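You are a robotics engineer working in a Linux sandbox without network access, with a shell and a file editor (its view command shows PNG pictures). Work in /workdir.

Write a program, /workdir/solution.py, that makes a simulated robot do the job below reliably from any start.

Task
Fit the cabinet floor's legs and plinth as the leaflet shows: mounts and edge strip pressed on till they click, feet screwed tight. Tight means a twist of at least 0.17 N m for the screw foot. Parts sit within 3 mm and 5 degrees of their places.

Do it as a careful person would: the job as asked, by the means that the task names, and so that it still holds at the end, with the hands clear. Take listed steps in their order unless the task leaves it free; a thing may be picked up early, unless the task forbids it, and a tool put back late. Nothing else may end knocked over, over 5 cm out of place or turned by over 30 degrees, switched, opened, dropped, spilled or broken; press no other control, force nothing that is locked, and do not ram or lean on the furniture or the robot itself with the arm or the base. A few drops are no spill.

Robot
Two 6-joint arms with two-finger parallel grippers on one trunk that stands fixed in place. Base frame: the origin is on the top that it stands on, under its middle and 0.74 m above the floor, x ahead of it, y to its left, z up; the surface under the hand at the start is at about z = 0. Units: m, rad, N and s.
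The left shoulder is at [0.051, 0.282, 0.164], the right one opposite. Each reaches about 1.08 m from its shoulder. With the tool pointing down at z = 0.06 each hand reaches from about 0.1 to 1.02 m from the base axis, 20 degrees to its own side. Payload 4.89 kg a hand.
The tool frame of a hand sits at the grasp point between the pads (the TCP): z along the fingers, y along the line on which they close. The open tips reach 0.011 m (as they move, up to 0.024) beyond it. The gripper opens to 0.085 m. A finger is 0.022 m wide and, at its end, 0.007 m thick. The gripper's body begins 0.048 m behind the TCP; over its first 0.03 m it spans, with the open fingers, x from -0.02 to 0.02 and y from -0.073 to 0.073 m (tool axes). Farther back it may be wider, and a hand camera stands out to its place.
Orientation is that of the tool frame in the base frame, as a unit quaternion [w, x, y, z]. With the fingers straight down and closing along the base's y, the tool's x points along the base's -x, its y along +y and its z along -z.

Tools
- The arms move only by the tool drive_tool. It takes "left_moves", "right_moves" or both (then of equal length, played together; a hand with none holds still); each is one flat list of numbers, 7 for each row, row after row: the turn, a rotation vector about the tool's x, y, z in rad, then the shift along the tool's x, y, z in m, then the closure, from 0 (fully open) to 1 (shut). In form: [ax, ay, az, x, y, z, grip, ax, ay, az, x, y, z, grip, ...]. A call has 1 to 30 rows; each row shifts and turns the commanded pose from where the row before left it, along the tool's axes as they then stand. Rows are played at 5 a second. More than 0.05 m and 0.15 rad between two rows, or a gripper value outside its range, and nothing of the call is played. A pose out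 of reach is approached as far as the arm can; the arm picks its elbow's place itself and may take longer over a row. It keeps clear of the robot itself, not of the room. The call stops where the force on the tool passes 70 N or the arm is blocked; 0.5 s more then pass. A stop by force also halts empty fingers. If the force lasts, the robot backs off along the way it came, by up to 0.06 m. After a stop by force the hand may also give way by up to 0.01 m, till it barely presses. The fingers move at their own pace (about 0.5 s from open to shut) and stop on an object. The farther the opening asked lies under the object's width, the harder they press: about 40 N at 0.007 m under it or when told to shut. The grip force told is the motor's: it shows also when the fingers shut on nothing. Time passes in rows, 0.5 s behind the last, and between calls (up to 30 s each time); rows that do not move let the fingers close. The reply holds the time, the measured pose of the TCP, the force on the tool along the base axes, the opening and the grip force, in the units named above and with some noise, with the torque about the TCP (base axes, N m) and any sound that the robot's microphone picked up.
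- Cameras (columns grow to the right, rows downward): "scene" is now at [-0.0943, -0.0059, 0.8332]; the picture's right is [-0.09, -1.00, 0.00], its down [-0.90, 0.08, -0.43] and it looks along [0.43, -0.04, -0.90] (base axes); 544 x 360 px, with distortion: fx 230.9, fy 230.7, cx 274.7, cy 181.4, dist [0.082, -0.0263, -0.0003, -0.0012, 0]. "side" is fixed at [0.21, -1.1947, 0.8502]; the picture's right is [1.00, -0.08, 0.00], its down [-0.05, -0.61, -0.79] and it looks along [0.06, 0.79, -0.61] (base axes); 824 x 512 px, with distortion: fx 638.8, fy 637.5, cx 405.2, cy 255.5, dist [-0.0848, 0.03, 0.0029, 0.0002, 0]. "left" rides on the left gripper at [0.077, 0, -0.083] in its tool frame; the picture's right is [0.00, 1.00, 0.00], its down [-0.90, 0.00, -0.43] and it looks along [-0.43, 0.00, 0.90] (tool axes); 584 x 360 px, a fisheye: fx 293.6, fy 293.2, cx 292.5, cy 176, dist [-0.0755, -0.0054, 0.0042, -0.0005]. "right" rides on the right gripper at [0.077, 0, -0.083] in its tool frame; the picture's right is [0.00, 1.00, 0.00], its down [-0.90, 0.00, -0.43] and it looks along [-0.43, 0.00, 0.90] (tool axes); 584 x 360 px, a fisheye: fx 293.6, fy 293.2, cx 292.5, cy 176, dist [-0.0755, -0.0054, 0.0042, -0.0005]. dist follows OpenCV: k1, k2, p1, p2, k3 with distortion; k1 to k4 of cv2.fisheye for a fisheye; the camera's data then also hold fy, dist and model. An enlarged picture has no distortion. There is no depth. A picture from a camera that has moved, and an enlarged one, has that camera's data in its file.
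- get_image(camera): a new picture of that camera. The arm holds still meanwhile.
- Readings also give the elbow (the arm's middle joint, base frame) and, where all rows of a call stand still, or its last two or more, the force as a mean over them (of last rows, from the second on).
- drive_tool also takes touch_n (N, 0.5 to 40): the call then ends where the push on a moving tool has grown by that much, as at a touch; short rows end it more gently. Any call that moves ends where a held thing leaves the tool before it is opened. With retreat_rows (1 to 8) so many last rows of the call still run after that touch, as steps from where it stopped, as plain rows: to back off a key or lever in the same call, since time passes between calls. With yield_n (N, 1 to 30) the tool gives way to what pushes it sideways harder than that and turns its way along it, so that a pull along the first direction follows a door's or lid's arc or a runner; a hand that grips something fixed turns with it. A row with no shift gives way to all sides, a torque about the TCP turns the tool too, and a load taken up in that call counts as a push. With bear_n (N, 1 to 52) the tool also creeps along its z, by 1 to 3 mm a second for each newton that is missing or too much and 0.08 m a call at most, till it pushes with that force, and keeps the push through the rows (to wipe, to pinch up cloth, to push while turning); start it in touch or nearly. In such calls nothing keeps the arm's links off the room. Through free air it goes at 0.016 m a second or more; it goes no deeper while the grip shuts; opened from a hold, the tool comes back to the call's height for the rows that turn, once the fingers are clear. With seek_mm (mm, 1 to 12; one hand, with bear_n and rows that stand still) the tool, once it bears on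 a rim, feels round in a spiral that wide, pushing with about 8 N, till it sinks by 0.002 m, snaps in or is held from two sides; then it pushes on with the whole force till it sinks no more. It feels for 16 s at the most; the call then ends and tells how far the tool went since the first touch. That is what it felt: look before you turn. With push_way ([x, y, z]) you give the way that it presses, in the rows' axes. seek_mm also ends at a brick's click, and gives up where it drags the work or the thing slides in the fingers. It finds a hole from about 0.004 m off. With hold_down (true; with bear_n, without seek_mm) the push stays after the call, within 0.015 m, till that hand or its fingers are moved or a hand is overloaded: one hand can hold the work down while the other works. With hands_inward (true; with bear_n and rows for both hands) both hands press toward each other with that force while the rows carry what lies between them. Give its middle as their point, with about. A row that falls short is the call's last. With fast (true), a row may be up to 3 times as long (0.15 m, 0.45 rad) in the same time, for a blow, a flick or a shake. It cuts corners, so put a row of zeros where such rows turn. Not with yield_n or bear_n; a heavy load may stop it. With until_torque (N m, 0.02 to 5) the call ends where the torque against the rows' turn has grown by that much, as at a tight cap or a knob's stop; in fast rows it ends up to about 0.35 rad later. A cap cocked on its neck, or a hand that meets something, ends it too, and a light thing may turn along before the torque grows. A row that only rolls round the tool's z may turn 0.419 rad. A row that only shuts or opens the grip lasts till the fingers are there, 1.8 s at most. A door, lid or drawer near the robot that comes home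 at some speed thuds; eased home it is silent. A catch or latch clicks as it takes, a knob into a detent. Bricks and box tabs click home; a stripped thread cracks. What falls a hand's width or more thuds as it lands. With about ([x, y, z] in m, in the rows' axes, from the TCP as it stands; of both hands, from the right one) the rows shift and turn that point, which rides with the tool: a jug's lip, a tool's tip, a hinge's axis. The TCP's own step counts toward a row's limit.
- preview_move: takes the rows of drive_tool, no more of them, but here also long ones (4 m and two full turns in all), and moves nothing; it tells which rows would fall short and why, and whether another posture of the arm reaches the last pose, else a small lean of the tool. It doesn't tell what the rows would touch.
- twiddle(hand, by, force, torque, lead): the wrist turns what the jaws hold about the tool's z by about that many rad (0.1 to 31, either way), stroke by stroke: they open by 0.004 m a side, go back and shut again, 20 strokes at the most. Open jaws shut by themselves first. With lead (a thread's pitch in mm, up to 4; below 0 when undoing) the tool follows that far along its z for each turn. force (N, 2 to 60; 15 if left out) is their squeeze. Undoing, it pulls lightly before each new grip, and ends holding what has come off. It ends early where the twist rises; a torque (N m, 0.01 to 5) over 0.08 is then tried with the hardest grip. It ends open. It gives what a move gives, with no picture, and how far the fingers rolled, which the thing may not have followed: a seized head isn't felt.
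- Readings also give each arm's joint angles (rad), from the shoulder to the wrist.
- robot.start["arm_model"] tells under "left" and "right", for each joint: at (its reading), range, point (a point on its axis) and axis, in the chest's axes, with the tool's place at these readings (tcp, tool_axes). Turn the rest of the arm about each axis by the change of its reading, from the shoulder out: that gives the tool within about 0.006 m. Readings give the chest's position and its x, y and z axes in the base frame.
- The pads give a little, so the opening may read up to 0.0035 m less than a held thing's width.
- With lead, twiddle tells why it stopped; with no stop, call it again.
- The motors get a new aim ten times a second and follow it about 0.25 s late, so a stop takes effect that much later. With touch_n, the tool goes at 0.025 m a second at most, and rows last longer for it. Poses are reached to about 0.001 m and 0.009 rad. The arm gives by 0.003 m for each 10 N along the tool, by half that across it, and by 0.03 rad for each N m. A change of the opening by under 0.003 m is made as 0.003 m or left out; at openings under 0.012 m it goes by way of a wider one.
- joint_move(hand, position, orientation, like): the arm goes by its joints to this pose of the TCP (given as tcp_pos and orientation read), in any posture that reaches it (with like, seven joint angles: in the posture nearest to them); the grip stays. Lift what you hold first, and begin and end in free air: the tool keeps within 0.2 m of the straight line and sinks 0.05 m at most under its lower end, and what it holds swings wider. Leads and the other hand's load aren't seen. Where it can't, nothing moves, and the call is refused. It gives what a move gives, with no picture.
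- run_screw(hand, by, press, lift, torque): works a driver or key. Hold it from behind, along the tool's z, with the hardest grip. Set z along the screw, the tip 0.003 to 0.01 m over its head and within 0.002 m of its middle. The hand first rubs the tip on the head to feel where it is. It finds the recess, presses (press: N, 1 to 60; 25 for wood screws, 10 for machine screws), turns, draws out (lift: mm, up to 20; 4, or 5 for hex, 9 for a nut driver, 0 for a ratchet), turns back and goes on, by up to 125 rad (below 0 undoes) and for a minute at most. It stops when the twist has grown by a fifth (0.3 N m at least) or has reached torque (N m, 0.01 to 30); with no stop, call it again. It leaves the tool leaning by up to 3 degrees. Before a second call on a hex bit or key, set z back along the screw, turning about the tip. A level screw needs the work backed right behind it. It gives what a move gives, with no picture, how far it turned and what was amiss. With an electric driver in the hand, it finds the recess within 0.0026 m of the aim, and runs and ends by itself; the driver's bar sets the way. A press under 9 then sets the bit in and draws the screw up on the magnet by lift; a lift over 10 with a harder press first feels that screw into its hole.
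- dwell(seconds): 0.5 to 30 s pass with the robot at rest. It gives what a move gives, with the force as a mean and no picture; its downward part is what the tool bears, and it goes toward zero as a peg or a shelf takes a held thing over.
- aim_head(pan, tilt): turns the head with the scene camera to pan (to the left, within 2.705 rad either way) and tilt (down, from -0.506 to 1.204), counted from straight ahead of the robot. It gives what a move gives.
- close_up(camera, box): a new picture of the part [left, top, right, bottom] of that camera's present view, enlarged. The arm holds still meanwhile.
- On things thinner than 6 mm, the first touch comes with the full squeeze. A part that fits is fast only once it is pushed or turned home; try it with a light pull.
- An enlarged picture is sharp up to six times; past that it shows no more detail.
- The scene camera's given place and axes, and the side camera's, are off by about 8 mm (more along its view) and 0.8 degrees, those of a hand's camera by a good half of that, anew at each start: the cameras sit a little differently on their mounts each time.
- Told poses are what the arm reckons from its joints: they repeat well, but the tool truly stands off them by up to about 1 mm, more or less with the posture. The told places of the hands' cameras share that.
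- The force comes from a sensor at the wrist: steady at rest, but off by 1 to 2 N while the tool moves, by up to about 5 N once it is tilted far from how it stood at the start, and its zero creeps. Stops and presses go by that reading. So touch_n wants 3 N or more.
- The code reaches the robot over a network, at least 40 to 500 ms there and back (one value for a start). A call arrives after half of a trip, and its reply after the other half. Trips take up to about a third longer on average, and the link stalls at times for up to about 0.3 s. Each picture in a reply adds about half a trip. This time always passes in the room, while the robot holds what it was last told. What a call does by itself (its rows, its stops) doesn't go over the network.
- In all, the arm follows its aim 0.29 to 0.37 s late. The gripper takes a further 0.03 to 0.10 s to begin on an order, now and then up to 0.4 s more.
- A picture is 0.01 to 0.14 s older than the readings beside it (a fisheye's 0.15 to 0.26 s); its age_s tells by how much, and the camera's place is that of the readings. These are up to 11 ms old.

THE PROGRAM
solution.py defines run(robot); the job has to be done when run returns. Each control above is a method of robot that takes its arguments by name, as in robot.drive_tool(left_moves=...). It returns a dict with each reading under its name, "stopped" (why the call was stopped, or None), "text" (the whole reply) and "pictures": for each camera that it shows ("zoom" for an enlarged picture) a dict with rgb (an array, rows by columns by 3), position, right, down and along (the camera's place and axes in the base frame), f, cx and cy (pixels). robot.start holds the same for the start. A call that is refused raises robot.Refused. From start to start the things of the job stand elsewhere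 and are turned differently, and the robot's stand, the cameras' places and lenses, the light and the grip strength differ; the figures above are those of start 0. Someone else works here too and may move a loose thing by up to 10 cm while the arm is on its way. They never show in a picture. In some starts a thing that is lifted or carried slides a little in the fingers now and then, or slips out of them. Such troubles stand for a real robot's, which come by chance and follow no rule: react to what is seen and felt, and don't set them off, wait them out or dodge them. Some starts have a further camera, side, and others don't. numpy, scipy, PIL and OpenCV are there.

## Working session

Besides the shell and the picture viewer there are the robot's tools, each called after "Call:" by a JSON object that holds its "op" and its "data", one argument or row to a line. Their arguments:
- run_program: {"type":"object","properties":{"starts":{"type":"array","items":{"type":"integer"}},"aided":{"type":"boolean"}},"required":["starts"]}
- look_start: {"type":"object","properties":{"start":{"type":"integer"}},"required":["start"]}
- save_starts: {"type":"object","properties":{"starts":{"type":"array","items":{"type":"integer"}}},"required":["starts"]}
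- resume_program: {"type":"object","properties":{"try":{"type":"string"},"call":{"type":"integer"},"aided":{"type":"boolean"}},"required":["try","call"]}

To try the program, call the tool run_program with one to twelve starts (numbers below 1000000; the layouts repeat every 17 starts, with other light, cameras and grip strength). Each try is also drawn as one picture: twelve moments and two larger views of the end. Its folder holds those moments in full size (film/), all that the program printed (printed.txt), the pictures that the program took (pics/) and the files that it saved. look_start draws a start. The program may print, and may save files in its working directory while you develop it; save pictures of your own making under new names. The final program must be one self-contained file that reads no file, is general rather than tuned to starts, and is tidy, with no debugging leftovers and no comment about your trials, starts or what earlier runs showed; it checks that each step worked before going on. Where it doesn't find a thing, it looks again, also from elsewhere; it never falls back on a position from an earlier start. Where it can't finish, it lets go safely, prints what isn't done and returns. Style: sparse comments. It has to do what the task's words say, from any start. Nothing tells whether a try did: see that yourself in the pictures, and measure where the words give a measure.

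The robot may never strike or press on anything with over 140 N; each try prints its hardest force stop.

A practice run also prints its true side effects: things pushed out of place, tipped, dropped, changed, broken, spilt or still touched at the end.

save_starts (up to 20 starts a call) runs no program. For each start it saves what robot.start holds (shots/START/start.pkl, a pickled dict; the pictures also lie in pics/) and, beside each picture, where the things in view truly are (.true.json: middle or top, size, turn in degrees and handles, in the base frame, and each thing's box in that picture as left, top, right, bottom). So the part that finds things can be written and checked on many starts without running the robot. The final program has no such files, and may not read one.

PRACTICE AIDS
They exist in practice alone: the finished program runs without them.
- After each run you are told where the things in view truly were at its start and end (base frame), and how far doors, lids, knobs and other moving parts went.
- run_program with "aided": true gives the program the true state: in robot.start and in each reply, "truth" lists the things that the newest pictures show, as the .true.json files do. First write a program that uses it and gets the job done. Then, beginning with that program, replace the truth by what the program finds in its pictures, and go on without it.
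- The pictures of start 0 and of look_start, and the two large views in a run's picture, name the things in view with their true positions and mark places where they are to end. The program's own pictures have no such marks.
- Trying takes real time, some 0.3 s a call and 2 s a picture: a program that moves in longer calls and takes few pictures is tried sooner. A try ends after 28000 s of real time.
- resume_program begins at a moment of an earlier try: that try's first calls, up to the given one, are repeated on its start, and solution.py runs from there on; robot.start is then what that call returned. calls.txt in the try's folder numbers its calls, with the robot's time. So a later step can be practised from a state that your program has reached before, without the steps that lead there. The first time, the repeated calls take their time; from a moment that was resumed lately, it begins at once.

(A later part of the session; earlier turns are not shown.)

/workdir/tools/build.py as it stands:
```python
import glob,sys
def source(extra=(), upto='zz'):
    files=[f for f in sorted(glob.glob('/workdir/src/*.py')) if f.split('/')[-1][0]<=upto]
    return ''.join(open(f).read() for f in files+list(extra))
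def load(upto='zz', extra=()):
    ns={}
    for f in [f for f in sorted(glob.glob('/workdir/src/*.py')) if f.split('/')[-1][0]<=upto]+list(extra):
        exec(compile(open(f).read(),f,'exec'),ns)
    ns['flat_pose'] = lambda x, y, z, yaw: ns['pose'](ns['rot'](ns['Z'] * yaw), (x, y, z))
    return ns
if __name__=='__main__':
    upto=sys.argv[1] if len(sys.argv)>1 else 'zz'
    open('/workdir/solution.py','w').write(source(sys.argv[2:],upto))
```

```bash
cd /workdir && cat src/a_geom.py src/b_solid.py src/c_arm.py src/e_view.py
```

```text
import math
import re

import cv2
import numpy as np
from scipy.spatial.transform import Rotation

X, Y, Z = np.eye(3)


# ---------------------------------------------------------------- geometry

def unit(v):
    v = np.asarray(v, float)
    return v / np.maximum(np.linalg.norm(v, axis=-1, keepdims=True), 1e-12)


def rot(v):
    return cv2.Rodrigues(np.asarray(v, float).reshape(3, 1))[0]


def rotvec(R):
    return Rotation.from_matrix(R).as_rotvec()


def pose(R=None, p=(0, 0, 0)):
    T = np.eye(4)
    if R is not None:
        T[:3, :3] = R
    T[:3, 3] = p
    return T


def inv(T):
    return pose(T[:3, :3].T, -T[:3, :3].T @ T[:3, 3])


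def apply(T, pts):
    return np.asarray(pts, float) @ T[:3, :3].T + T[:3, 3]


def shift(x=0.0, y=0.0, z=0.0):
    return pose(None, (x, y, z))


def spin(angle):
    return pose(rot(Z * angle))


def moved(T, by):
    return pose(T[:3, :3], T[:3, 3] + by)


def heading(angle):
    return np.array([math.cos(angle), math.sin(angle), 0.0])


def yaw_of(T):
    return math.atan2(T[1, 0], T[0, 0])


def wrap(angle, period=2 * math.pi):
    return (angle + period / 2) % period - period / 2


def angle_between(a, b):
    return math.acos(float(np.clip(unit(a) @ unit(b), -1, 1)))


def frame(z, y):
    z = unit(z)
    y = unit(y - z * (y @ z))
    return np.column_stack([np.cross(y, z), y, z])


def apart(A, B):
    return np.linalg.norm(A[:3, 3] - B[:3, 3]), np.linalg.norm(rotvec(A[:3, :3].T @ B[:3, :3]))


def line(A, B, step=0.04, turn=0.13):
    dist, ang = apart(A, B)
    n = max(1, math.ceil(dist / step), math.ceil(ang / turn))
    w = rotvec(A[:3, :3].T @ B[:3, :3])
    return [pose(A[:3, :3] @ rot(w * k / n), A[:3, 3] + (B[:3, 3] - A[:3, 3]) * k / n) for k in range(1, n + 1)]


def ring(radius, z, n=24, centre=(0, 0)):
    a = np.arange(n) * 2 * math.pi / n
    return np.column_stack([centre[0] + radius * np.cos(a), centre[1] + radius * np.sin(a), np.full(n, z)])


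# ---------------------------------------------------------------- solids

class Solid:
    """A box with rounded upright edges; a cylinder and a capsule are special cases."""

    def __init__(self, T, half, corner=0.0, grow=0.0, bevel=(0.0, 0.0)):
        self.T, self.half, self.corner, self.grow, self.bevel = T, np.array(half, float), corner, grow, bevel
        self.reach = np.abs(T[:3, :3]) @ self.half + grow

    def at(self, T, grow=0.0):
        return Solid(T @ self.T, self.half, self.corner, self.grow + grow, self.bevel)

    def distance(self, pts):
        d = np.abs((pts - self.T[:3, 3]) @ self.T[:3, :3]) - self.half
        x, y, z = d[..., 0] + self.corner, d[..., 1] + self.corner, d[..., 2]
        r = np.hypot(np.maximum(x, 0), np.maximum(y, 0)) + np.minimum(np.maximum(x, y), 0) - self.corner
        return np.hypot(np.maximum(r, 0), np.maximum(z, 0)) + np.minimum(np.maximum(r, z), 0) - self.grow

    def corners(self, n=32):
        a = (np.arange(n if self.corner else 4) + 0.5) * 2 * math.pi / (n if self.corner else 4)
        way = np.column_stack([np.cos(a), np.sin(a)])
        core, h = np.sign(way) * (self.half[:2] - self.corner), self.half[2]
        levels = []
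        for sign, bevel in zip((-1, 1), self.bevel):
            levels += [(self.corner - bevel, sign * h)] + [(self.corner, sign * (h - bevel))] * (bevel > 0)
        return apply(self.T, np.vstack([np.column_stack([core + r * way, np.full(len(a), z)]) for r, z in levels]))

    def edges(self, spacing):
        """Points along all edges, each with the two faces' normals, the outward way and the edge's way."""
        v = self.corners().reshape(-1, 32 if self.corner else 4, 3)
        ahead = np.roll(v, -1, 1)
        sides, cap = unit(np.cross((ahead - v)[:-1], v[1:] - v[:-1])), self.T[:3, 2] + 0 * v[:1]
        faces = np.vstack([-cap, sides, cap])
        a, b, one, other = (np.vstack(pair).reshape(-1, 3) for pair in (
            (v, v[:-1]), (ahead, v[1:]), (faces[:-1], sides), (faces[1:], np.roll(sides, 1, 1))))
        counts = np.ceil(np.linalg.norm(b - a, axis=1) / spacing).astype(int)
        share = np.concatenate([(np.arange(n) + 0.5) / n for n in counts])
        out = np.repeat(np.stack([a, one, other, one + other, b - a], 1), counts, 0)
        out[:, 0] += share[:, None] * out[:, 4]
        return out


def box(x, y, z, corner=0.0, bevel=(0.0, 0.0)):
    span = np.array([np.array([-s, s]) if np.isscalar(s) else s for s in (x, y, z)], float)
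    return Solid(pose(None, span.mean(1)), np.abs(span[:, 1] - span[:, 0]) / 2, corner, bevel=bevel)


def cylinder(r, z, x=0.0, y=0.0, bevel=(0.0, 0.0)):
    return box((x - r, x + r), (y - r, y + r), z, r, bevel)


def capsule(a, b, r):
    along = np.subtract(b, a)
    R = frame(along, np.eye(3)[np.argmin(np.abs(along))])
    return Solid(pose(R, np.add(a, b) / 2), (0, 0, np.linalg.norm(along) / 2), grow=r)


def gaps(solids, pts, radii=0.0, most=0.05):
    """Distance of each ball from the nearest solid, capped at most."""
    shape = pts.shape[:-1]
    radii = np.broadcast_to(radii, shape).ravel()
    pts = pts.reshape(-1, 3)
    out = np.full(len(pts), most)
    x, y, z = np.ascontiguousarray(pts.T)
    span, low, high = radii + most, pts.min(0), pts.max(0)
    widest = span.max()
    for s in solids:
        c, e = s.T[:3, 3], s.reach
        if (c - e - widest > high).any() or (c + e + widest < low).any():
            continue
        near = np.flatnonzero(np.abs(y - c[1]) < span + e[1])
        near = near[(np.abs(x[near] - c[0]) < span[near] + e[0]) & (np.abs(z[near] - c[2]) < span[near] + e[2])]
        if len(near):
            out[near] = np.minimum(out[near], s.distance(pts[near]) - radii[near])
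    return out.reshape(shape)


# ---------------------------------------------------------------- the arms

UPPER_ARM, FOREARM, SIDE_STEP, WRIST_LINK, TOOL_LENGTH = 0.425, 0.392, 0.134, 0.1, 0.242
FULL_GAP = 0.0852
CAMERA = pose(frame([-0.4297, 0, 0.903], np.array([-0.903, 0, -0.4297])), (0.077, 0, -0.083))


def tip_reach(gap):
    return 0.011 + math.sqrt(0.0575 ** 2 - (gap / 2 - 0.0057) ** 2) - 0.044


def hand_balls(gap):
    """Rows of x, y, z, radius and spare margin in the tool frame."""
    h, tip, swing = gap / 2, tip_reach(gap), 0.8 * (1 - gap / FULL_GAP)
    knuckle, heel = np.array([h + 0.0075, tip - 0.0445]), np.array([h + 0.0255, tip - 0.051])
    crank = np.array([0.0306, -0.0835]) + 0.0321 * heading(swing - 0.19)[:2]
    finger = [(x, h + 0.004, tip - z, 0.004, 0) for x in (-0.007, 0, 0.007) for z in np.arange(0.004, 0.036, 0.0075)]
    finger += [(x, h + y, tip - 0.001, 0.001, 0) for x in (-0.01, 0.01) for y in (0.001, 0.006)]
    finger += [(x, h + 0.008, tip - z, 0.005, 0) for x in (-0.004, 0.004) for z in (0.014, 0.024, 0.033)]
    finger += [(x, *knuckle, 0.008, 0.001) for x in (-0.0115, 0, 0.0115)]
    finger += [(x, *(knuckle + heel) / 2, 0.007, 0.001) for x in (-0.007, 0.007)]
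    finger += [(x, *heel + t * (crank - heel), 0.008, 0.002) for x in (-0.007, 0.007) for t in (0, 0.33, 0.67, 1)]
    finger += [(x, *knuckle + t * ((0.0132, -0.0775) - knuckle), 0.007, 0.001) for x in (-0.0125, 0.0125)
               for t in (0.25, 0.5)]
    finger += [(0, 0.022, -0.073, 0.022, 0.002), (-0.038, 0.01, -0.087, 0.018, 0.005),
               (-0.038, 0.01, -0.103, 0.018, 0.005)]
    body = [(0, 0, -0.07, 0.022, 0.002), (0, 0, -0.105, 0.04, 0.005), (0, 0, -0.14, 0.043, 0.005),
            (0.083, 0, -0.095, 0.022, 0.005), (0.052, 0, -0.108, 0.012, 0.005)]
    return np.vstack([finger, np.multiply(finger, (1, -1, 1, 1, 1)), body])


ROUGH_HAND = np.array([(0, 0, -0.14, 0.043), (0, 0, -0.1, 0.045), (0.083, 0, -0.095, 0.024), (-0.038, 0, -0.095, 0.026)]
                      + [(0, s * y, z, r) for s in (-1, 1)
                         for y, z, r in ((0.05, -0.08, 0.025), (0.045, -0.045, 0.03), (0.028, 0.0, 0.03))])


class Arm:
    """Kinematics in the elbow-up, wrist-out posture; q holds the six moving joints."""

    def __init__(self, side, start):
        model = start["arm_model"][side]
        self.sign = 1 if side == "left" else -1
        self.shoulder = np.add(start["chest position"], model["point"][0])
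        self.low, self.high = np.delete(np.array(model["range"]), 2, 0).T + [[0.09], [-0.09]]
        self.low[2], self.low[4], self.high[4] = 0.3, 0.35, math.pi - 0.35
        self.widest = self.low[0]

    def links(self, q):
        """The tool poses and, from the base outward, the links as (one end, other end, radius)."""
        q = np.atleast_2d(q)
        out = np.column_stack([np.cos(q[:, 0]), -self.sign * np.sin(q[:, 0]), np.zeros(len(q))])
        inner = -self.sign * np.cross(Z, out)
        tipped = lambda a: np.sin(a)[:, None] * out + np.cos(a)[:, None] * Z
        pitch = q[:, 1] + q[:, 2] - q[:, 3]
        shoulder = self.shoulder + 0 * out
        elbow = shoulder + UPPER_ARM * tipped(q[:, 1])
        wrist = elbow + FOREARM * tipped(q[:, 1] + q[:, 2])
        link = tipped(pitch + math.pi / 2)
        hub = wrist + SIDE_STEP * inner + WRIST_LINK * link
        z = np.cos(q[:, 4:5]) * inner - np.sin(q[:, 4:5]) * tipped(pitch)
        x = self.sign * np.sin(q[:, 5:6]) * np.cross(z, link) - np.cos(q[:, 5:6]) * link
        T = np.tile(np.eye(4), (len(q), 1, 1))
        T[:, :3] = np.stack([x, np.cross(z, x), z, hub + TOOL_LENGTH * z], -1)
        upper, fore = 0.138 * inner, 0.007 * inner
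        return T, [(shoulder + upper, shoulder + upper + 0.14 * (elbow - shoulder), 0.087),
                   (shoulder - 0.13 * Z, shoulder + 0.012 * Z, 0.072),
                   (shoulder + upper, elbow + upper, 0.052),
                   (elbow + fore, elbow + upper, 0.085),
                   (elbow + fore, wrist + fore, 0.045),
                   (wrist + fore, wrist + fore + 0.1 * (elbow - wrist), 0.068),
                   (wrist + 0.05 * inner, wrist + SIDE_STEP * inner, 0.045),
                   (hub - 0.11 * link, hub + 0.005 * link, 0.043),
                   (hub - 0.026 * z, hub + 0.08 * z, 0.043)]

    def tool(self, q):
        return self.links(q)[0][0]

    def solve(self, T):
        """Joint angles for tool poses; NaN where they are out of reach."""
        T = np.reshape(T, (-1, 4, 4))
        x, z = T[:, :3, 0], T[:, :3, 2]
        hub = T[:, :3, 3] - TOOL_LENGTH * z - self.shoulder
        dot = lambda a, b: (a * b).sum(1)
        with np.errstate(invalid="ignore"):
            away = np.hypot(hub[:, 0], hub[:, 1])
            turn = wrap(np.arctan2(hub[:, 1], hub[:, 0]) + self.sign * np.arcsin(SIDE_STEP / away))
            out = np.column_stack([np.cos(turn), np.sin(turn), np.zeros(len(T))])
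            swing = np.arccos(np.clip(dot(z, -self.sign * np.cross(Z, out)), -1, 1))
            pitch = np.arctan2(-dot(z, out), -z[:, 2])
            r, h = dot(hub, out) - WRIST_LINK * np.cos(pitch), hub[:, 2] + WRIST_LINK * np.sin(pitch)
            bend = np.arccos((r * r + h * h - UPPER_ARM ** 2 - FOREARM ** 2) / (2 * UPPER_ARM * FOREARM))
            lift = np.arctan2(r, h) - np.arctan2(FOREARM * np.sin(bend), UPPER_ARM + FOREARM * np.cos(bend))
            link = np.cos(pitch)[:, None] * out - np.sin(pitch)[:, None] * Z
            roll = np.arctan2(self.sign * dot(x, np.cross(z, link)), -dot(x, link))
            q = np.column_stack([-self.sign * turn, lift, bend, lift + bend - pitch, swing, roll])
            q[~((q >= self.low) & (q <= self.high)).all(1) | (away < 0.16)] = np.nan
        return q

    def body(self, q, hand=True):
        T, links = self.links(q)
        solids = [capsule(a[0], b[0], r) for a, b, r in links]
        solids.append(cylinder(0.077, (0, 0.1), *self.shoulder[:2]))
        if hand:
            solids += [Solid(T[0] @ shift(*b[:3]), (0, 0, 0), grow=b[3]) for b in ROUGH_HAND]
        return solids

    def clearance(self, q, solids, balls, most=0.03):
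        """Least free distance of arm and hand from the solids and from the arm itself, per posture."""
        q = np.reshape(q, (-1, 6))
        out = np.full(len(q), -1.0)
        ok = np.flatnonzero(~np.isnan(q).any(1))
        if not len(ok):
            return out
        T, links = self.links(q[ok])
        place = lambda b: b[:, :3] @ T[:, :3, :3].transpose(0, 2, 1) + T[:, None, :3, 3]
        beads = [a[:, None] + (b - a)[:, None] * np.linspace(first, 1, n)[:, None]
                 for (a, b, _), first, n in zip(links, (0, 0, 0.3, 0, 0, 0, 0, 0, 0), (3, 0, 6, 3, 9, 2, 3, 4, 4))]
        sizes = [np.full(b.shape[1], link[2]) for b, link in zip(beads, links)]
        free = np.minimum(gaps(solids, place(balls), balls[:, 3] + balls[:, 4], most).min(1),
                          gaps(solids, np.hstack(beads[1:]), np.hstack(sizes[1:]) + 0.008, most).min(1))
        hub = T[:, :2, 3] - TOOL_LENGTH * T[:, :2, 2] - self.shoulder[:2]
        musts = [gaps(solids, beads[0], sizes[0], 0.01).min(1) - 0.003,
                 hub[:, 0] * np.cos(q[ok, 0]) - self.sign * hub[:, 1] * np.sin(q[ok, 0]) - 0.07]
        rough = balls[(balls[:, 3] > 0.0075) | (balls[:, 3] < 0.002)]
        pts, radii = np.hstack([place(rough)] + beads[5:]), np.hstack([rough[:, 3]] + sizes[5:])
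        for k, (a, b, r) in enumerate(links[:6]):
            n = len(radii) if k < 3 else len(rough)
            rel, along = pts[:, :n] - a[:, None], (b - a)[:, None]
            rel -= np.clip(rel @ along.transpose(0, 2, 1) / (along * along).sum(-1, keepdims=True), 0, 1) * along
            musts.append((np.sqrt(np.einsum("ijk,ijk->ij", rel, rel)) - radii[:n]).min(1) - r - 0.006)
        out[ok] = np.minimum(free, np.where(np.min(musts, 0) > 0, most, np.min(musts, 0)))
        return out

    def route(self, a, b, solids, balls, margin=0.02):
        """A list of postures from a to b whose straight joins are free, or None."""
        weight = np.array([1, 1, 0.8, 0.4, 0.4, 0.2])
        length = lambda p, q: np.linalg.norm((q - p) * weight, axis=-1)
        ends = np.minimum(self.clearance([a, b], solids, balls) - 0.003, margin)

        def free_part(p, q):
            way = p + (q - p) * np.linspace(0, 1, 2 + int(length(p, q) / 0.025))[1:, None]
            need = np.minimum(margin, np.minimum(ends[0] + 0.04 * length(a, way), ends[1] + 0.04 * length(b, way)))
            hit = np.flatnonzero(self.clearance(way, solids, balls) < need)
            return way[:hit[0] if len(hit) else None], not len(hit)

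        if free_part(a, b)[1]:
            return [a, b]
        rng = np.random.default_rng(0)
        trees = [[(a, None)], [(b, None)]]

        def grow(tree, aim):
            node = min(tree, key=lambda n: length(n[0], aim))
            way, whole = free_part(node[0], aim)
            if whole or len(way) > 3:
                tree.append((way[-1 if whole else -2], node))
            return whole

        def branch(node):
            return [node[0]] + branch(node[1]) if node else []

        for n in range(240):
            near = (a, b)[n % 2] + (b - a) * (0.5 - n % 2) * rng.uniform(0, 2) * (n > 5)
            aim = self.solve(moved(self.tool(near), Z * rng.uniform(0.05, 0.3)))[0]
            if n > 20 or np.isnan(aim[0]):
                aim = np.where(np.isnan(aim), near, aim) + rng.normal(size=6) * min(0.6, n / 100) / np.sqrt(weight)
            grow(trees[n % 2], np.clip(aim, self.low, self.high))
            if grow(trees[1 - n % 2], trees[n % 2][-1][0]):
                break
        else:
            return None
        path = branch(trees[0][-1])[::-1] + branch(trees[1][-1])[1:]
        for _ in range(25):
            i, j = sorted(rng.integers(0, len(path) - 1, 2))
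            p, q = (path[k] + (path[k + 1] - path[k]) * rng.random() ** power for k, power in ((i, 2), (j, 0.5)))
            if i < j and free_part(p, q)[1]:
                path = path[:i + 1] + [p, q] + path[j + 1:]
        return path

    def trace(self, path, step=0.047, turn=0.14):
        """Tool poses, one a row, along a list of postures."""
        fine = np.vstack([p + (q - p) * np.linspace(0, 1, 2 + int(np.abs(q - p).max() / 0.01))[1:, None]
                          for p, q in zip([path[0]] + path, path)])
        T = self.links(fine)[0]
        moves = np.linalg.norm(np.diff(T[:, :3, 3], axis=0), axis=1) / step
        turns = np.arccos(np.clip(((T[1:, :3, :3] * T[:-1, :3, :3]).sum((1, 2)) - 1) / 2, -1, 1)) / turn
        used = np.r_[0, np.cumsum(np.max([moves, turns, np.abs(np.diff(fine, axis=0)).max(1) / 0.22], 0) + 1e-9)]
        marks = np.linspace(0, used[-1], 2 + int(used[-1]))[1:]
        return list(self.links(np.column_stack([np.interp(marks, used, c) for c in fine.T]))[0])


# ---------------------------------------------------------------- pictures

def above(value, level, soft):
    return np.clip(0.5 + (value - level) / (2 * soft), 0, 1)


# Each rule takes brightness, redness and yellowness as log ratios, with the bare bench at zero.
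COLOURS = {
    "bench": lambda l, a, b: above(-np.abs(a), -0.08, 0.02) * above(-np.abs(b), -0.1, 0.02),
    "dark": lambda l, a, b: above(-1.22 * np.exp(l) - a - b, -0.58, 0.08) * above(a - b, -0.12, 0.05),
    "grey": lambda l, a, b: above(-b - 0.05 * l, 0.1, 0.035) * above(a - b, -0.08, 0.04) * above(l, -1.2, 0.2),
    "pale": lambda l, a, b: np.maximum(COLOURS["grey"](l, a, b), 0.45 * above(-np.abs(a + 0.06), -0.08, 0.02)
                                       * above(-np.abs(b + 0.07), -0.08, 0.02) * above(l, -0.6, 0.1)),
    "white": lambda l, a, b: above(l, -0.12, 0.12) * above(-a - b, 0.15, 0.06),
    "red": lambda l, a, b: above(a, 0.22, 0.07) * above(a - b, 0.14, 0.04),
    "brown": lambda l, a, b: above(a - b, 0.07, 0.03) * above(a, -0.02, 0.03) * above(-a, -0.28 + 0.08 * l, 0.06),
    "wood": lambda l, a, b: above(l, -0.15, 0.15) * above(b, -0.2, 0.05),
    "blue": lambda l, a, b: above(-b, 0.42, 0.08),
    "light": lambda l, a, b: above(l, -1, 2),
    "warmth": lambda l, a, b: above(a + b + 0.2 * l, -0.3, 0.5),
}


class Eye:
    """How a hand's camera really sits, relative to where it is said to be, and the tone in which it shows the bench."""

    def __init__(self):
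        self.T, self.tone, self.casts = np.eye(4), np.array([5.24, 0.13, 0.23]), []

    def adapt(self, shades):
        """Tells which pixels are bare bench, the warmest large area in the first pictures, and takes their tone."""
        lit = shades[(shades[..., 0] > 4.4) & (shades[..., 0] + shades[..., 1] < 5.54)]
        if len(self.casts) < 7 and len(lit):
            warmth = lit[:, 1] + lit[:, 2]
            self.casts.append(np.median(lit[np.abs(warmth - np.quantile(warmth, 0.75, method="lower")) < 0.05], 0))
        cast = np.median(self.casts or [self.tone], 0)
        bench = (np.abs(shades - (5.1, cast[1], cast[2] + 0.03)) < (0.7, 0.09, 0.14)).all(2)
        if bench.mean() > 0.04:
            self.tone = np.median(shades[bench], 0)
        return bench


class View:
    """A picture with its camera's place and a map of each colour; the map "open" leaves out the robot's own body."""

    def __init__(self, picture, told, eye, robot):
        self.told, self.eye, self.robot = told, eye, robot
        self.focal = np.array([picture["f"], picture.get("fy", picture["f"])])
        self.centre = np.array([picture["cx"], picture["cy"]])
        self.bend = picture["dist"] if picture.get("model") == "fisheye" else None
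        rgb = cv2.GaussianBlur(np.asarray(picture["rgb"], np.float32), (0, 0), 0.7)
        r, g, b = cv2.split(np.log(rgb + 4))
        shades = np.dstack([g, r - g, g - b])
        bench = eye.adapt(shades[2::4, 2::4])
        light, red, yellow = cv2.split(shades - np.float32(eye.tone))
        glare = (rgb[..., 0] > 246) & (yellow > -0.1) & (red < 0)
        red[glare], bench = 0, bench | glare[2::4, 2::4]
        spread = lambda m: cv2.GaussianBlur(np.float32(m), (0, 0), self.focal[0] / 28)
        light -= cv2.resize(spread(light[2::4, 2::4] * bench) / (spread(bench) + 0.02), g.shape[::-1])
        self.rgb = np.uint16(256 * rgb)
        self.maps = {name: np.uint8(255 * rule(light, red, yellow) + 0.5) for name, rule in COLOURS.items()}
        self.maps["unclipped"] = np.uint8(255 * (rgb[..., 1] < 250))
        self.mask()

    @property
    def T(self):
        return self.told @ self.eye.T

    def project(self, pts):
        T = self.T
        c = (pts - T[:3, 3]) @ T[:3, :3]
        if self.bend is None:
            return c[..., :2] / np.maximum(c[..., 2:], 1e-3) * self.focal + self.centre
        r = np.hypot(c[..., 0], c[..., 1]) + 1e-12
        t = np.minimum(np.arctan2(r, c[..., 2]), 1.6)
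        return c[..., :2] * (t * np.polyval([*self.bend[::-1], 1], t * t) / r)[..., None] * self.focal + self.centre

    def mask(self):
        mask = self.maps["open"] = np.zeros(self.rgb.shape[:2], np.uint8)
        cv2.circle(mask, np.int32(self.centre), 2000 if self.bend is None else int(0.95 * self.focal[0]), 255, -1)
        mask[:2] = mask[-2:] = mask[:, :2] = mask[:, -2:] = 0
        for s in self.robot:
            beads = apply(s.T, np.outer(np.linspace(-1, 1, 1 + math.ceil(4 * s.half[2] / s.grow)), s.half))
            way = beads - self.T[:3, 3]
            far = np.linalg.norm(way, axis=1)
            for uv, d, ahead in zip(self.project(beads), far, way @ self.T[:3, 2]):
                if ahead > 0.2 * d and d > 1.2 * s.grow:
                    cv2.circle(mask, np.int32(uv.round()), int(self.focal[0] * math.asin(s.grow / d) + 4), 0, -1)

    def shows(self, name, uv):
        return sample(self.maps[name], uv) / np.float32(255)


def sample(image, uv):
    uv = np.asarray(uv, np.float32)
    out = cv2.remap(image, uv.reshape(len(uv), -1, 2), None, cv2.INTER_LINEAR)
    return out.reshape(uv.shape[:-1] + image.shape[2:])


RAY = 0.003 + 0.3 * np.linspace(0, 1, 36) ** 2.2


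def hidden(pts, camera, solids, steps=RAY):
    """Whether a solid lies on the line of sight to each point."""
    if not len(pts) or not solids:
        return np.zeros(len(pts), bool)
    way = camera - pts
    steps = np.minimum(steps, np.linalg.norm(way, axis=1, keepdims=True))
    return (gaps(solids, pts[:, None] + unit(way)[:, None] * steps[..., None], most=1e-4) < 0).any(1)
```

```bash
cd /workdir && OMP_NUM_THREADS=1 timeout 400 python exp/smoke.py 4; python tools/build.py; cp solution.py /tmp/final_064.py; rm -rf /tmp/src_064; cp -r src /tmp/src_064; grep -c "development" solution.py; tail -12 solution.py
```

```text
m True 123/1s | m True 192/4s | m True 254/3s | m True 358/4s | c True 402/1s | c True 443/1s | f True 550/2s | f True 659/2s | f True 775/1s | f True 891/1s | b True 920/0s | s True 1273/2s | end 1278.200000000077
0
        faults += ["a mount or the strip has not clicked home"] * (self.unsnapped() > 0)
        return faults + ["the plinth does not stand true"] * (self.strip.done and not self.upright)


def run(robot):
    job = Job(robot)
    for part in job.work, job.finish:
        try:
            part()
        except job.hitches as hitch:
            print(f"Stopped: {hitch}")
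    print("Not done: " + "; ".join(job.faults()) if job.faults() else "All parts are fitted.")
```

Call:
{"op": "run_program", "data": {
  "starts": [180,181,182,183,184,185,186,187,188,189,190,191]
}}

```text
start 180: the program ran to its end; ended at 1171 s after 526 calls; force stops 0; side effects: none; picture: runs/064_start180/film.png
truly, at the start (base frame, m): cabinet floor panel middle [0.349, -0.161, 0.012], turned 100.0 degrees; plinth clip middle [0.489, 0.134, 0.015], turned 62.0 degrees; plinth clip middle [0.414, -0.456, 0.015], turned 173.0 degrees; plinth board middle [0.34, 0.06, 0.047], turned 0.0 degrees; leg mount middle [0.182, -0.133, 0.02], turned 99.0 degrees; screw foot middle [0.104, 0.086, 0.028], turned -134.0 degrees; leg mount middle [0.527, -0.458, 0.02], turned 119.0 degrees; screw foot middle [0.424, -0.598, 0.028], turned -77.0 degrees; leg mount middle [0.272, 0.295, 0.02], turned 61.0 degrees; screw foot middle [0.625, 0.13, 0.028], turned 17.0 degrees; leg mount middle [0.184, -0.248, 0.02], turned 25.0 degrees; screw foot middle [0.152, -0.567, 0.028], turned -78.0 degrees; plinth edge strip middle [0.357, -0.374, 0.008], turned -6.0 degrees; leaflet middle [0.655, -0.186, 0.133], turned -91.0 degrees
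truly, at the end (base frame, m): cabinet floor panel middle [0.348, -0.161, 0.012], turned 100.0 degrees; plinth clip middle [0.396, -0.046, 0.041], turned 100.0 degrees; plinth clip middle [0.433, -0.253, 0.041], turned 100.0 degrees; plinth board middle [0.438, -0.145, 0.069], turned 100.0 degrees; leg mount middle [0.381, -0.048, 0.041], turned 99.0 degrees; screw foot middle [0.418, -0.255, 0.083], turned -106.0 degrees; leg mount middle [0.418, -0.255, 0.041], turned 99.0 degrees; screw foot middle [0.381, -0.048, 0.083], turned 13.0 degrees; leg mount middle [0.316, -0.274, 0.041], turned -81.0 degrees; screw foot middle [0.278, -0.067, 0.083], turned 35.0 degrees; leg mount middle [0.278, -0.067, 0.041], turned -81.0 degrees; screw foot middle [0.316, -0.274, 0.083], turned 60.0 degrees; plinth edge strip middle [0.439, -0.145, 0.103], turned -80.0 degrees
All parts are fitted.

start 181: the program ran to its end; ended at 1148 s after 544 calls; force stops 0; side effects: none; picture: runs/064_start181/film.png
truly, at the start (base frame, m): cabinet floor panel middle [0.296, 0.013, 0.012], turned 9.0 degrees; plinth clip middle [0.552, 0.356, 0.015], turned -49.0 degrees; plinth clip middle [0.498, -0.316, 0.015], turned 163.0 degrees; plinth board middle [0.34, 0.26, 0.047], turned 0.0 degrees; leg mount middle [0.276, 0.289, 0.045], turned 0.0 degrees; screw foot middle [0.201, 0.425, 0.028], turned 116.0 degrees; leg mount middle [0.243, -0.428, 0.02], turned 56.0 degrees; screw foot middle [0.355, -0.394, 0.028], turned -62.0 degrees; leg mount middle [0.309, 0.538, 0.02], turned 170.0 degrees; screw foot middle [0.402, 0.475, 0.028], turned 61.0 degrees; leg mount middle [0.17, -0.338, 0.02], turned -17.0 degrees; screw foot middle [0.556, -0.22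, 0.028], turned 167.0 degrees; plinth edge strip middle [0.225, -0.15, 0.008], turned 3.0 degrees; leaflet middle [0.649, 0.054, 0.133], turned -97.0 degrees
truly, at the end (base frame, m): cabinet floor panel middle [0.295, 0.014, 0.012], turned 9.0 degrees; plinth clip middle [0.201, -0.068, 0.041], turned 8.0 degrees; plinth clip middle [0.409, -0.037, 0.041], turned 8.0 degrees; plinth board middle [0.309, -0.077, 0.069], turned 9.0 degrees; leg mount middle [0.183, 0.049, 0.041], turned -172.0 degrees; screw foot middle [0.183, 0.049, 0.083], turned 158.0 degrees; leg mount middle [0.199, -0.053, 0.041], turned 8.0 degrees; screw foot middle [0.391, 0.081, 0.083], turned -30.0 degrees; leg mount middle [0.407, -0.022, 0.041], turned -172.0 degrees; screw foot middle [0.199, -0.053, 0.083], turned -12.0 degrees; leg mount middle [0.391, 0.081, 0.041], turned 8.0 degrees; screw foot middle [0.407, -0.022, 0.083], turned 177.0 degrees; plinth edge strip middle [0.309, -0.077, 0.103], turned 9.0 degrees
All parts are fitted.

start 182: the program ran to its end; ended at 1065 s after 489 calls; force stops 0; side effects: none; picture: runs/064_start182/film.png
truly, at the start (base frame, m): cabinet floor panel middle [0.33, 0.15, 0.012], turned -90.0 degrees; plinth clip middle [0.511, 0.425, 0.015], turned -34.0 degrees; plinth clip middle [0.047, -0.116, 0.015], turned 84.0 degrees; plinth board middle [0.34, 0.36, 0.047], turned 0.0 degrees; leg mount middle [0.255, 0.44, 0.044], turned -90.0 degrees; screw foot middle [0.146, 0.522, 0.028], turned -165.0 degrees; leg mount middle [0.469, -0.246, 0.02], turned -100.0 degrees; screw foot middle [0.34, -0.299, 0.028], turned 30.0 degrees; leg mount middle [0.147, 0.176, 0.02], turned -23.0 degrees; screw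 foot middle [0.406, 0.524, 0.028], turned -165.0 degrees; leg mount middle [0.437, -0.183, 0.02], turned -37.0 degrees; screw foot middle [0.345, -0.225, 0.036], turned -90.0 degrees; plinth edge strip middle [0.327, -0.058, 0.008], turned 0.0 degrees; leaflet middle [0.622, 0.08, 0.133], turned -92.0 degrees
truly, at the end (base frame, m): cabinet floor panel middle [0.329, 0.15, 0.012], turned -90.0 degrees; plinth clip middle [0.261, 0.046, 0.041], turned -91.0 degrees; plinth clip middle [0.262, 0.256, 0.041], turned -90.0 degrees; plinth board middle [0.237, 0.149, 0.069], turned -90.0 degrees; leg mount middle [0.381, 0.045, 0.041], turned 89.0 degrees; screw foot middle [0.277, 0.255, 0.083], turned 106.0 degrees; leg mount middle [0.277, 0.255, 0.041], turned -91.0 degrees; screw foot middle [0.277, 0.045, 0.083], turned 86.0 degrees; leg mount middle [0.277, 0.045, 0.041], turned -91.0 degrees; screw foot middle [0.381, 0.255, 0.083], turned 168.0 degrees; leg mount middle [0.381, 0.255, 0.041], turned -91.0 degrees; screw foot middle [0.381, 0.045, 0.083], turned -46.0 degrees; plinth edge strip middle [0.237, 0.149, 0.103], turned 90.0 degrees
All parts are fitted.

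start 183: the program ran to its end; ended at 1071 s after 513 calls; force stops 0; side effects: none; picture: runs/064_start183/film.png
truly, at the start (base frame, m): cabinet floor panel middle [0.261, -0.012, 0.012], turned -180.0 degrees; plinth clip middle [0.546, 0.201, 0.015], turned 95.0 degrees; plinth clip middle [0.476, -0.391, 0.015], turned 45.0 degrees; plinth board middle [0.34, 0.16, 0.047], turned 0.0 degrees; leg mount middle [0.527, 0.293, 0.02], turned 38.0 degrees; screw foot middle [0.187, 0.343, 0.028], turned -138.0 degrees; leg mount middle [0.275, -0.521, 0.02], turned -63.0 degrees; screw foot middle [0.178, -0.48, 0.02], turned -39.0 degrees; leg mount middle [0.423, 0.336, 0.02], turned -12.0 degrees; screw foot middle [0.335, 0.405, 0.02], turned 28.0 degrees; leg mount middle [0.183, -0.302, 0.02], turned 138.0 degrees; screw foot middle [0.105, -0.203, 0.028], turned 88.0 degrees; plinth edge strip middle [0.34, -0.26, 0.008], turned 0.0 degrees; taped screw carton middle [0.71, -0.6, 0.03], turned -98.0 degrees; leaflet middle [0.634, -0.12, 0.133], turned -88.0 degrees
truly, at the end (base frame, m): cabinet floor panel middle [0.261, -0.013, 0.012], turned -180.0 degrees; plinth clip middle [0.365, 0.055, 0.041], turned -180.0 degrees; plinth clip middle [0.155, 0.053, 0.041], turned 180.0 degrees; plinth board middle [0.261, 0.079, 0.069], turned 0.0 degrees; leg mount middle [0.365, 0.04, 0.041], turned 179.0 degrees; screw foot middle [0.366, -0.064, 0.083], turned 176.0 degrees; leg mount middle [0.156, -0.066, 0.041], turned 179.0 degrees; screw foot middle [0.156, -0.066, 0.083], turned -3.0 degrees; leg mount middle [0.366, -0.064, 0.041], turned -1.0 degrees; screw foot middle [0.155, 0.038, 0.083], turned 97.0 degrees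; leg mount middle [0.155, 0.038, 0.041], turned 180.0 degrees; screw foot middle [0.365, 0.04, 0.083], turned 125.0 degrees; plinth edge strip middle [0.261, 0.079, 0.103], turned 0.0 degrees
All parts are fitted.

start 184: the program ran to its end; ended at 1117 s after 541 calls; force stops 0; side effects: none; picture: runs/064_start184/film.png
truly, at the start (base frame, m): cabinet floor panel middle [0.247, -0.075, 0.012], turned -28.0 degrees; plinth clip middle [0.511, 0.215, 0.015], turned -133.0 degrees; plinth clip middle [0.245, -0.576, 0.015], turned -118.0 degrees; plinth board middle [0.34, 0.11, 0.047], turned 0.0 degrees; leg mount middle [0.186, 0.153, 0.02], turned 26.0 degrees; screw foot middle [0.117, 0.302, 0.028], turned -81.0 degrees; leg mount middle [0.527, -0.374, 0.02], turned 97.0 degrees; screw foot middle [0.477, -0.462, 0.028], turned 83.0 degrees; leg mount middle [0.345, 0.19, 0.044], turned -90.0 degrees; screw foot middle [0.293, 0.366, 0.028], turned 169.0 degrees; leg mount middle [0.27, -0.285, 0.028], turned -19.0 degrees; screw foot middle [0.419, -0.403, 0.02], turned 83.0 degrees; plinth edge strip middle [0.256, -0.316, 0.008], turned 7.0 degrees; leaflet middle [0.642, -0.11, 0.133], turned -85.0 degrees; taped screw carton middle [0.71, -0.65, 0.03], turned -98.0 degrees
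truly, at the end (base frame, m): cabinet floor panel middle [0.247, -0.074, 0.012], turned -28.0 degrees; plinth clip middle [0.309, -0.182, 0.041], turned -28.0 degrees; plinth clip middle [0.123, -0.085, 0.041], turned -28.0 degrees; plinth board middle [0.204, -0.156, 0.069], turned -28.0 degrees; leg mount middle [0.13, -0.072, 0.041], turned -28.0 degrees; screw foot middle [0.13, -0.072, 0.083], turned -17.0 degrees; leg mount middle [0.316, -0.169, 0.041], turned -28.0 degrees; screw foot middle [0.364, -0.077, 0.083], turned 149.0 degrees; leg mount middle [0.364, -0.077, 0.041], turned -29.0 degrees; screw foot middle [0.178, 0.02, 0.083], turned 99.0 degrees; leg mount middle [0.178, 0.02, 0.041], turned 151.0 degrees; screw foot middle [0.316, -0.169, 0.083], turned -77.0 degrees; plinth edge strip middle [0.204, -0.156, 0.103], turned -28.0 degrees
All parts are fitted.

start 185: the program ran to its end; ended at 1185 s after 506 calls; force stops 0; side effects: none; picture: runs/064_start185/film.png
truly, at the start (base frame, m): cabinet floor panel middle [0.332, 0.142, 0.012], turned 0.0 degrees; plinth clip middle [0.304, 0.627, 0.015], turned 137.0 degrees; plinth clip middle [0.485, -0.154, 0.015], turned 96.0 degrees; plinth board middle [0.34, 0.36, 0.047], turned 0.0 degrees; leg mount middle [0.255, 0.44, 0.044], turned -90.0 degrees; screw foot middle [0.187, 0.542, 0.028], turned 108.0 degrees; leg mount middle [0.3, -0.067, 0.02], turned 60.0 degrees; screw foot middle [0.345, -0.324, 0.028], turned -7.0 degrees; leg mount middle [0.146, 0.313, 0.02], turned -143.0 degrees; screw foot middle [0.468, 0.492, 0.028], turned 6.0 degrees; leg mount middle [0.194, -0.211, 0.02], turned 11.0 degrees; screw foot middle [0.401, -0.053,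 0.028], turned -8.0 degrees; plinth edge strip middle [0.157, -0.148, 0.008], turned 81.0 degrees; taped screw carton middle [0.71, -0.4, 0.03], turned -98.0 degrees
truly, at the end (base frame, m): cabinet floor panel middle [0.332, 0.141, 0.012], turned 0.0 degrees; plinth clip middle [0.228, 0.073, 0.041], turned 0.0 degrees; plinth clip middle [0.438, 0.074, 0.041], turned 0.0 degrees; plinth board middle [0.333, 0.049, 0.069], turned -180.0 degrees; leg mount middle [0.438, 0.09, 0.041], turned 179.0 degrees; screw foot middle [0.227, 0.192, 0.083], turned 133.0 degrees; leg mount middle [0.437, 0.194, 0.041], turned 179.0 degrees; screw foot middle [0.228, 0.088, 0.083], turned 21.0 degrees; leg mount middle [0.228, 0.088, 0.041], turned 180.0 degrees; screw foot middle [0.437, 0.194, 0.083], turned -32.0 degrees; leg mount middle [0.227, 0.192, 0.041], turned -180.0 degrees; screw foot middle [0.438, 0.09, 0.083], turned 12.0 degrees; plinth edge strip middle [0.333, 0.049, 0.103], turned 0.0 degrees
All parts are fitted.

start 186: the program ran to its end; ended at 1170 s after 499 calls; force stops 0; side effects: none; picture: runs/064_start186/film.png
truly, at the start (base frame, m): cabinet floor panel middle [0.287, 0.015, 0.012], turned -2.0 degrees; plinth clip middle [0.493, 0.343, 0.015], turned -178.0 degrees; plinth clip middle [0.632, -0.239, 0.015], turned 61.0 degrees; plinth board middle [0.34, 0.26, 0.047], turned 0.0 degrees; leg mount middle [0.186, 0.388, 0.02], turned 122.0 degrees; screw foot middle [0.202, 0.504, 0.028], turned 99.0 degrees; leg mount middle [0.507, -0.243, 0.02], turned -50.0 degrees; screw foot middle [0.255, -0.384, 0.028], turned 47.0 degrees; leg mount middle [0.261, 0.177, 0.023], turned -82.0 degrees; screw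 foot middle [0.345, 0.425, 0.036], turned -90.0 degrees; leg mount middle [0.15, -0.184, 0.028], turned -155.0 degrees; screw foot middle [0.146, -0.266, 0.028], turned 165.0 degrees; plinth edge strip middle [0.276, -0.155, 0.008], turned -2.0 degrees; taped screw carton middle [0.71, -0.5, 0.03], turned -98.0 degrees; leaflet middle [0.617, 0.066, 0.133], turned -91.0 degrees
truly, at the end (base frame, m): cabinet floor panel middle [0.287, 0.016, 0.012], turned -1.0 degrees; plinth clip middle [0.181, -0.049, 0.041], turned -2.0 degrees; plinth clip middle [0.391, -0.054, 0.041], turned -2.0 degrees; plinth board middle [0.286, -0.076, 0.069], turned -1.0 degrees; leg mount middle [0.183, 0.07, 0.041], turned -2.0 degrees; screw foot middle [0.183, 0.07, 0.083], turned 103.0 degrees; leg mount middle [0.393, 0.065, 0.041], turned -2.0 degrees; screw foot middle [0.181, -0.034, 0.083], turned 78.0 degrees; leg mount middle [0.181, -0.034, 0.041], turned -2.0 degrees; screw foot middle [0.393, 0.065, 0.083], turned -139.0 degrees; leg mount middle [0.391, -0.038, 0.041], turned -2.0 degrees; screw foot middle [0.391, -0.038, 0.083], turned -158.0 degrees; plinth edge strip middle [0.286, -0.076, 0.103], turned -1.0 degrees
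All parts are fitted.

start 187: the program ran to its end; ended at 1110 s after 504 calls; force stops 0; side effects: none; picture: runs/064_start187/film.png
truly, at the start (base frame, m): cabinet floor panel middle [0.275, -0.049, 0.012], turned -8.0 degrees; plinth clip middle [0.429, 0.306, 0.015], turned -164.0 degrees; plinth clip middle [0.437, -0.383, 0.015], turned -164.0 degrees; plinth board middle [0.34, 0.16, 0.047], turned 0.0 degrees; leg mount middle [0.503, 0.247, 0.02], turned -124.0 degrees; screw foot middle [0.469, 0.4, 0.028], turned 24.0 degrees; leg mount middle [0.172, -0.38, 0.02], turned -93.0 degrees; screw foot middle [0.369, -0.521, 0.028], turned 119.0 degrees; leg mount middle [0.226, 0.416, 0.02], turned -164.0 degrees; screw foot middle [0.329, 0.388, 0.028], turned 80.0 degrees; leg mount middle [0.399, -0.238, 0.032], turned 7.0 degrees; screw foot middle [0.223, -0.479, 0.028], turned 49.0 degrees; plinth edge strip middle [0.272, -0.261, 0.008], turned -170.0 degrees; leaflet middle [0.638, -0.111, 0.133], turned -95.0 degrees; taped screw carton middle [0.71, -0.6, 0.03], turned -98.0 degrees
truly, at the end (base frame, m): cabinet floor panel middle [0.275, -0.05, 0.012], turned -9.0 degrees; plinth clip middle [0.161, -0.1, 0.041], turned -9.0 degrees; plinth clip middle [0.368, -0.133, 0.041], turned -9.0 degrees; plinth board middle [0.26, -0.141, 0.069], turned -9.0 degrees; leg mount middle [0.371, -0.118, 0.041], turned 170.0 degrees; screw foot middle [0.387, -0.015, 0.083], turned -29.0 degrees; leg mount middle [0.163, -0.086, 0.041], turned 170.0 degrees; screw foot middle [0.163, -0.086, 0.083], turned -56.0 degrees; leg mount middle [0.18, 0.017, 0.041], turned 170.0 degrees; screw foot middle [0.371, -0.118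, 0.083], turned 21.0 degrees; leg mount middle [0.387, -0.015, 0.041], turned 170.0 degrees; screw foot middle [0.18, 0.017, 0.083], turned 147.0 degrees; plinth edge strip middle [0.26, -0.141, 0.103], turned -9.0 degrees
Setback: a foot is not where it was
All parts are fitted.

start 188: the program ran to its end; ended at 1173 s after 600 calls; force stops 0; side effects: none; picture: runs/064_start188/film.png
truly, at the start (base frame, m): cabinet floor panel middle [0.228, -0.171, 0.012], turned -13.0 degrees; plinth clip middle [0.479, 0.163, 0.015], turned 53.0 degrees; plinth clip middle [0.513, -0.504, 0.015], turned -83.0 degrees; plinth board middle [0.34, 0.06, 0.047], turned 0.0 degrees; leg mount middle [0.344, 0.301, 0.02], turned 1.0 degrees; screw foot middle [0.108, 0.225, 0.028], turned 17.0 degrees; leg mount middle [0.298, -0.362, 0.02], turned 89.0 degrees; screw foot middle [0.192, -0.579, 0.028], turned 51.0 degrees; leg mount middle [0.444, 0.28, 0.02], turned -171.0 degrees; screw foot middle [0.196, 0.158, 0.028], turned 142.0 degrees; leg mount middle [0.195, -0.359, 0.02], turned -73.0 degrees; screw foot middle [0.343, -0.594, 0.028], turned 52.0 degrees; plinth edge strip middle [0.488, -0.268, 0.008], turned -92.0 degrees; leaflet middle [0.633, -0.103, 0.133], turned -89.0 degrees
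truly, at the end (base frame, m): cabinet floor panel middle [0.23, -0.171, 0.012], turned -13.0 degrees; plinth clip middle [0.316, -0.261, 0.041], turned -14.0 degrees; plinth clip middle [0.112, -0.212, 0.041], turned -14.0 degrees; plinth board middle [0.208, -0.26, 0.069], turned -13.0 degrees; leg mount middle [0.14, -0.096, 0.041], turned -14.0 degrees; screw foot middle [0.32, -0.246, 0.083], turned -33.0 degrees; leg mount middle [0.32, -0.246, 0.041], turned 166.0 degrees; screw foot middle [0.115, -0.197, 0.083], turned -17.0 degrees; leg mount middle [0.344, -0.145, 0.041], turned -15.0 degrees; screw foot middle [0.344, -0.145, 0.083], turned 111.0 degrees; leg mount middle [0.116, -0.197, 0.041], turned 166.0 degrees; screw foot middle [0.14, -0.096, 0.083], turned 161.0 degrees; plinth edge strip middle [0.207, -0.26, 0.103], turned 167.0 degrees
All parts are fitted.

start 189: the program ran to its end; ended at 1396 s after 602 calls; force stops 0; side effects: none; picture: runs/064_start189/film.png
truly, at the start (base frame, m): cabinet floor panel middle [0.199, 0.16, 0.012], turned -84.0 degrees; plinth clip middle [0.546, 0.557, 0.015], turned 31.0 degrees; plinth clip middle [0.51, -0.227, 0.015], turned 22.0 degrees; plinth board middle [0.34, 0.36, 0.047], turned 0.0 degrees; leg mount middle [0.387, 0.245, 0.023], turned -96.0 degrees; screw foot middle [0.403, 0.472, 0.028], turned 117.0 degrees; leg mount middle [0.145, -0.176, 0.02], turned -82.0 degrees; screw foot middle [0.229, -0.292, 0.028], turned -164.0 degrees; leg mount middle [0.174, 0.549, 0.02], turned 49.0 degrees; screw foot middle [0.472, 0.297, 0.028], turned 107.0 degrees; leg mount middle [0.438, 0.102, 0.023], turned -3.0 degrees; screw foot middle [0.34, -0.335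, 0.028], turned -26.0 degrees; plinth edge strip middle [0.351, -0.07, 0.008], turned -2.0 degrees; leaflet middle [0.629, 0.091, 0.133], turned -93.0 degrees
truly, at the end (base frame, m): cabinet floor panel middle [0.27, 0.164, 0.012], turned -85.0 degrees; plinth clip middle [0.212, 0.054, 0.041], turned -85.0 degrees; plinth clip middle [0.194, 0.262, 0.041], turned -85.0 degrees; plinth board middle [0.178, 0.157, 0.069], turned -85.0 degrees; leg mount middle [0.312, 0.273, 0.041], turned -86.0 degrees; screw foot middle [0.312, 0.273, 0.083], turned 93.0 degrees; leg mount middle [0.209, 0.264, 0.041], turned 95.0 degrees; screw foot middle [0.209, 0.264, 0.083], turned 2.0 degrees; leg mount middle [0.227, 0.055, 0.041], turned -86.0 degrees; screw foot middle [0.331, 0.064, 0.083], turned 149.0 degrees; leg mount middle [0.331, 0.064, 0.041], turned -85.0 degrees; screw foot middle [0.227, 0.055, 0.083], turned 0.0 degrees; plinth edge strip middle [0.178, 0.157, 0.103], turned -85.0 degrees
Setback: the left arm was held up (stopped in row 6 (left hand): the held thing left the tool; the commanded pose is now the measured one)
Setback: the right arm was held up (stopped in row 5 (right hand): the held thing left the tool; the commanded pose is now the measured one)
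All parts are fitted.

start 190: the program ran to its end; ended at 1173 s after 495 calls; force stops 0; side effects: none; picture: runs/064_start190/film.png
truly, at the start (base frame, m): cabinet floor panel middle [0.33, -0.15, 0.012], turned -90.0 degrees; plinth clip middle [0.301, 0.325, 0.015], turned -139.0 degrees; plinth clip middle [0.465, -0.544, 0.015], turned 109.0 degrees; plinth board middle [0.34, 0.06, 0.047], turned 0.0 degrees; leg mount middle [0.51, 0.215, 0.02], turned 164.0 degrees; screw foot middle [0.158, 0.271, 0.028], turned 123.0 degrees; leg mount middle [0.204, -0.392, 0.02], turned 107.0 degrees; screw foot middle [0.192, -0.505, 0.028], turned 116.0 degrees; leg mount middle [0.172, 0.176, 0.02], turned 108.0 degrees; screw foot middle [0.421, 0.327, 0.028], turned 90.0 degrees; leg mount middle [0.504, -0.415, 0.02], turned 149.0 degrees; screw foot middle [0.31, -0.657, 0.028], turned 92.0 degrees; plinth edge strip middle [0.34, -0.359, 0.008], turned 0.0 degrees; leaflet middle [0.63, -0.078, 0.133], turned -93.0 degrees; taped screw carton middle [0.71, -0.7, 0.03], turned -98.0 degrees
truly, at the end (base frame, m): cabinet floor panel middle [0.328, -0.151, 0.012], turned -90.0 degrees; plinth clip middle [0.261, -0.256, 0.041], turned -91.0 degrees; plinth clip middle [0.261, -0.046, 0.041], turned -90.0 degrees; plinth board middle [0.237, -0.151, 0.069], turned -90.0 degrees; leg mount middle [0.38, -0.046, 0.041], turned 89.0 degrees; screw foot middle [0.276, -0.046, 0.083], turned 101.0 degrees; leg mount middle [0.276, -0.046, 0.041], turned 89.0 degrees; screw foot middle [0.277, -0.256, 0.083], turned -124.0 degrees; leg mount middle [0.277, -0.256, 0.041], turned -91.0 degrees; screw foot middle [0.381,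 -0.256, 0.083], turned 50.0 degrees; leg mount middle [0.381, -0.256, 0.041], turned -91.0 degrees; screw foot middle [0.38, -0.046, 0.083], turned -156.0 degrees; plinth edge strip middle [0.237, -0.151, 0.103], turned 90.0 degrees
All parts are fitted.

start 191: the program ran to its end; ended at 1269 s after 543 calls; force stops 0; side effects: none; picture: runs/064_start191/film.png
truly, at the start (base frame, m): cabinet floor panel middle [0.283, -0.095, 0.012], turned 176.0 degrees; plinth clip middle [0.353, 0.32, 0.015], turned 179.0 degrees; plinth clip middle [0.538, -0.479, 0.015], turned -8.0 degrees; plinth board middle [0.34, 0.06, 0.047], turned 0.0 degrees; leg mount middle [0.489, 0.206, 0.02], turned -104.0 degrees; screw foot middle [0.106, 0.146, 0.028], turned -12.0 degrees; leg mount middle [0.405, -0.342, 0.027], turned -82.0 degrees; screw foot middle [0.136, -0.27, 0.028], turned -79.0 degrees; leg mount middle [0.181, 0.134, 0.02], turned 89.0 degrees; screw foot middle [0.19, 0.318, 0.028], turned 68.0 degrees; leg mount middle [0.18, -0.546, 0.02], turned -176.0 degrees; screw foot middle [0.447, -0.624, 0.028], turned -65.0 degrees; plinth edge strip middle [0.32, -0.358, 0.008], turned -9.0 degrees; leaflet middle [0.625, -0.174, 0.133], turned -85.0 degrees; taped screw carton middle [0.71, -0.7, 0.03], turned -98.0 degrees
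truly, at the end (base frame, m): cabinet floor panel middle [0.283, -0.094, 0.012], turned 176.0 degrees; plinth clip middle [0.393, -0.035, 0.041], turned 175.0 degrees; plinth clip middle [0.183, -0.019, 0.041], turned 175.0 degrees; plinth board middle [0.29, -0.003, 0.069], turned -4.0 degrees; leg mount middle [0.391, -0.05, 0.041], turned 175.0 degrees; screw foot middle [0.391, -0.05, 0.083], turned -50.0 degrees; leg mount middle [0.182, -0.034, 0.041], turned 175.0 degrees; screw foot middle [0.182, -0.034, 0.083], turned -61.0 degrees; leg mount middle [0.384, -0.154, 0.041], turned 175.0 degrees; screw foot middle [0.174, -0.138, 0.083], turned -27.0 degrees; leg mount middle [0.174, -0.138, 0.041], turned -5.0 degrees; screw foot middle [0.384, -0.154, 0.083], turned 13.0 degrees; plinth edge strip middle [0.29, -0.002, 0.103], turned -4.0 degrees
All parts are fitted.
```

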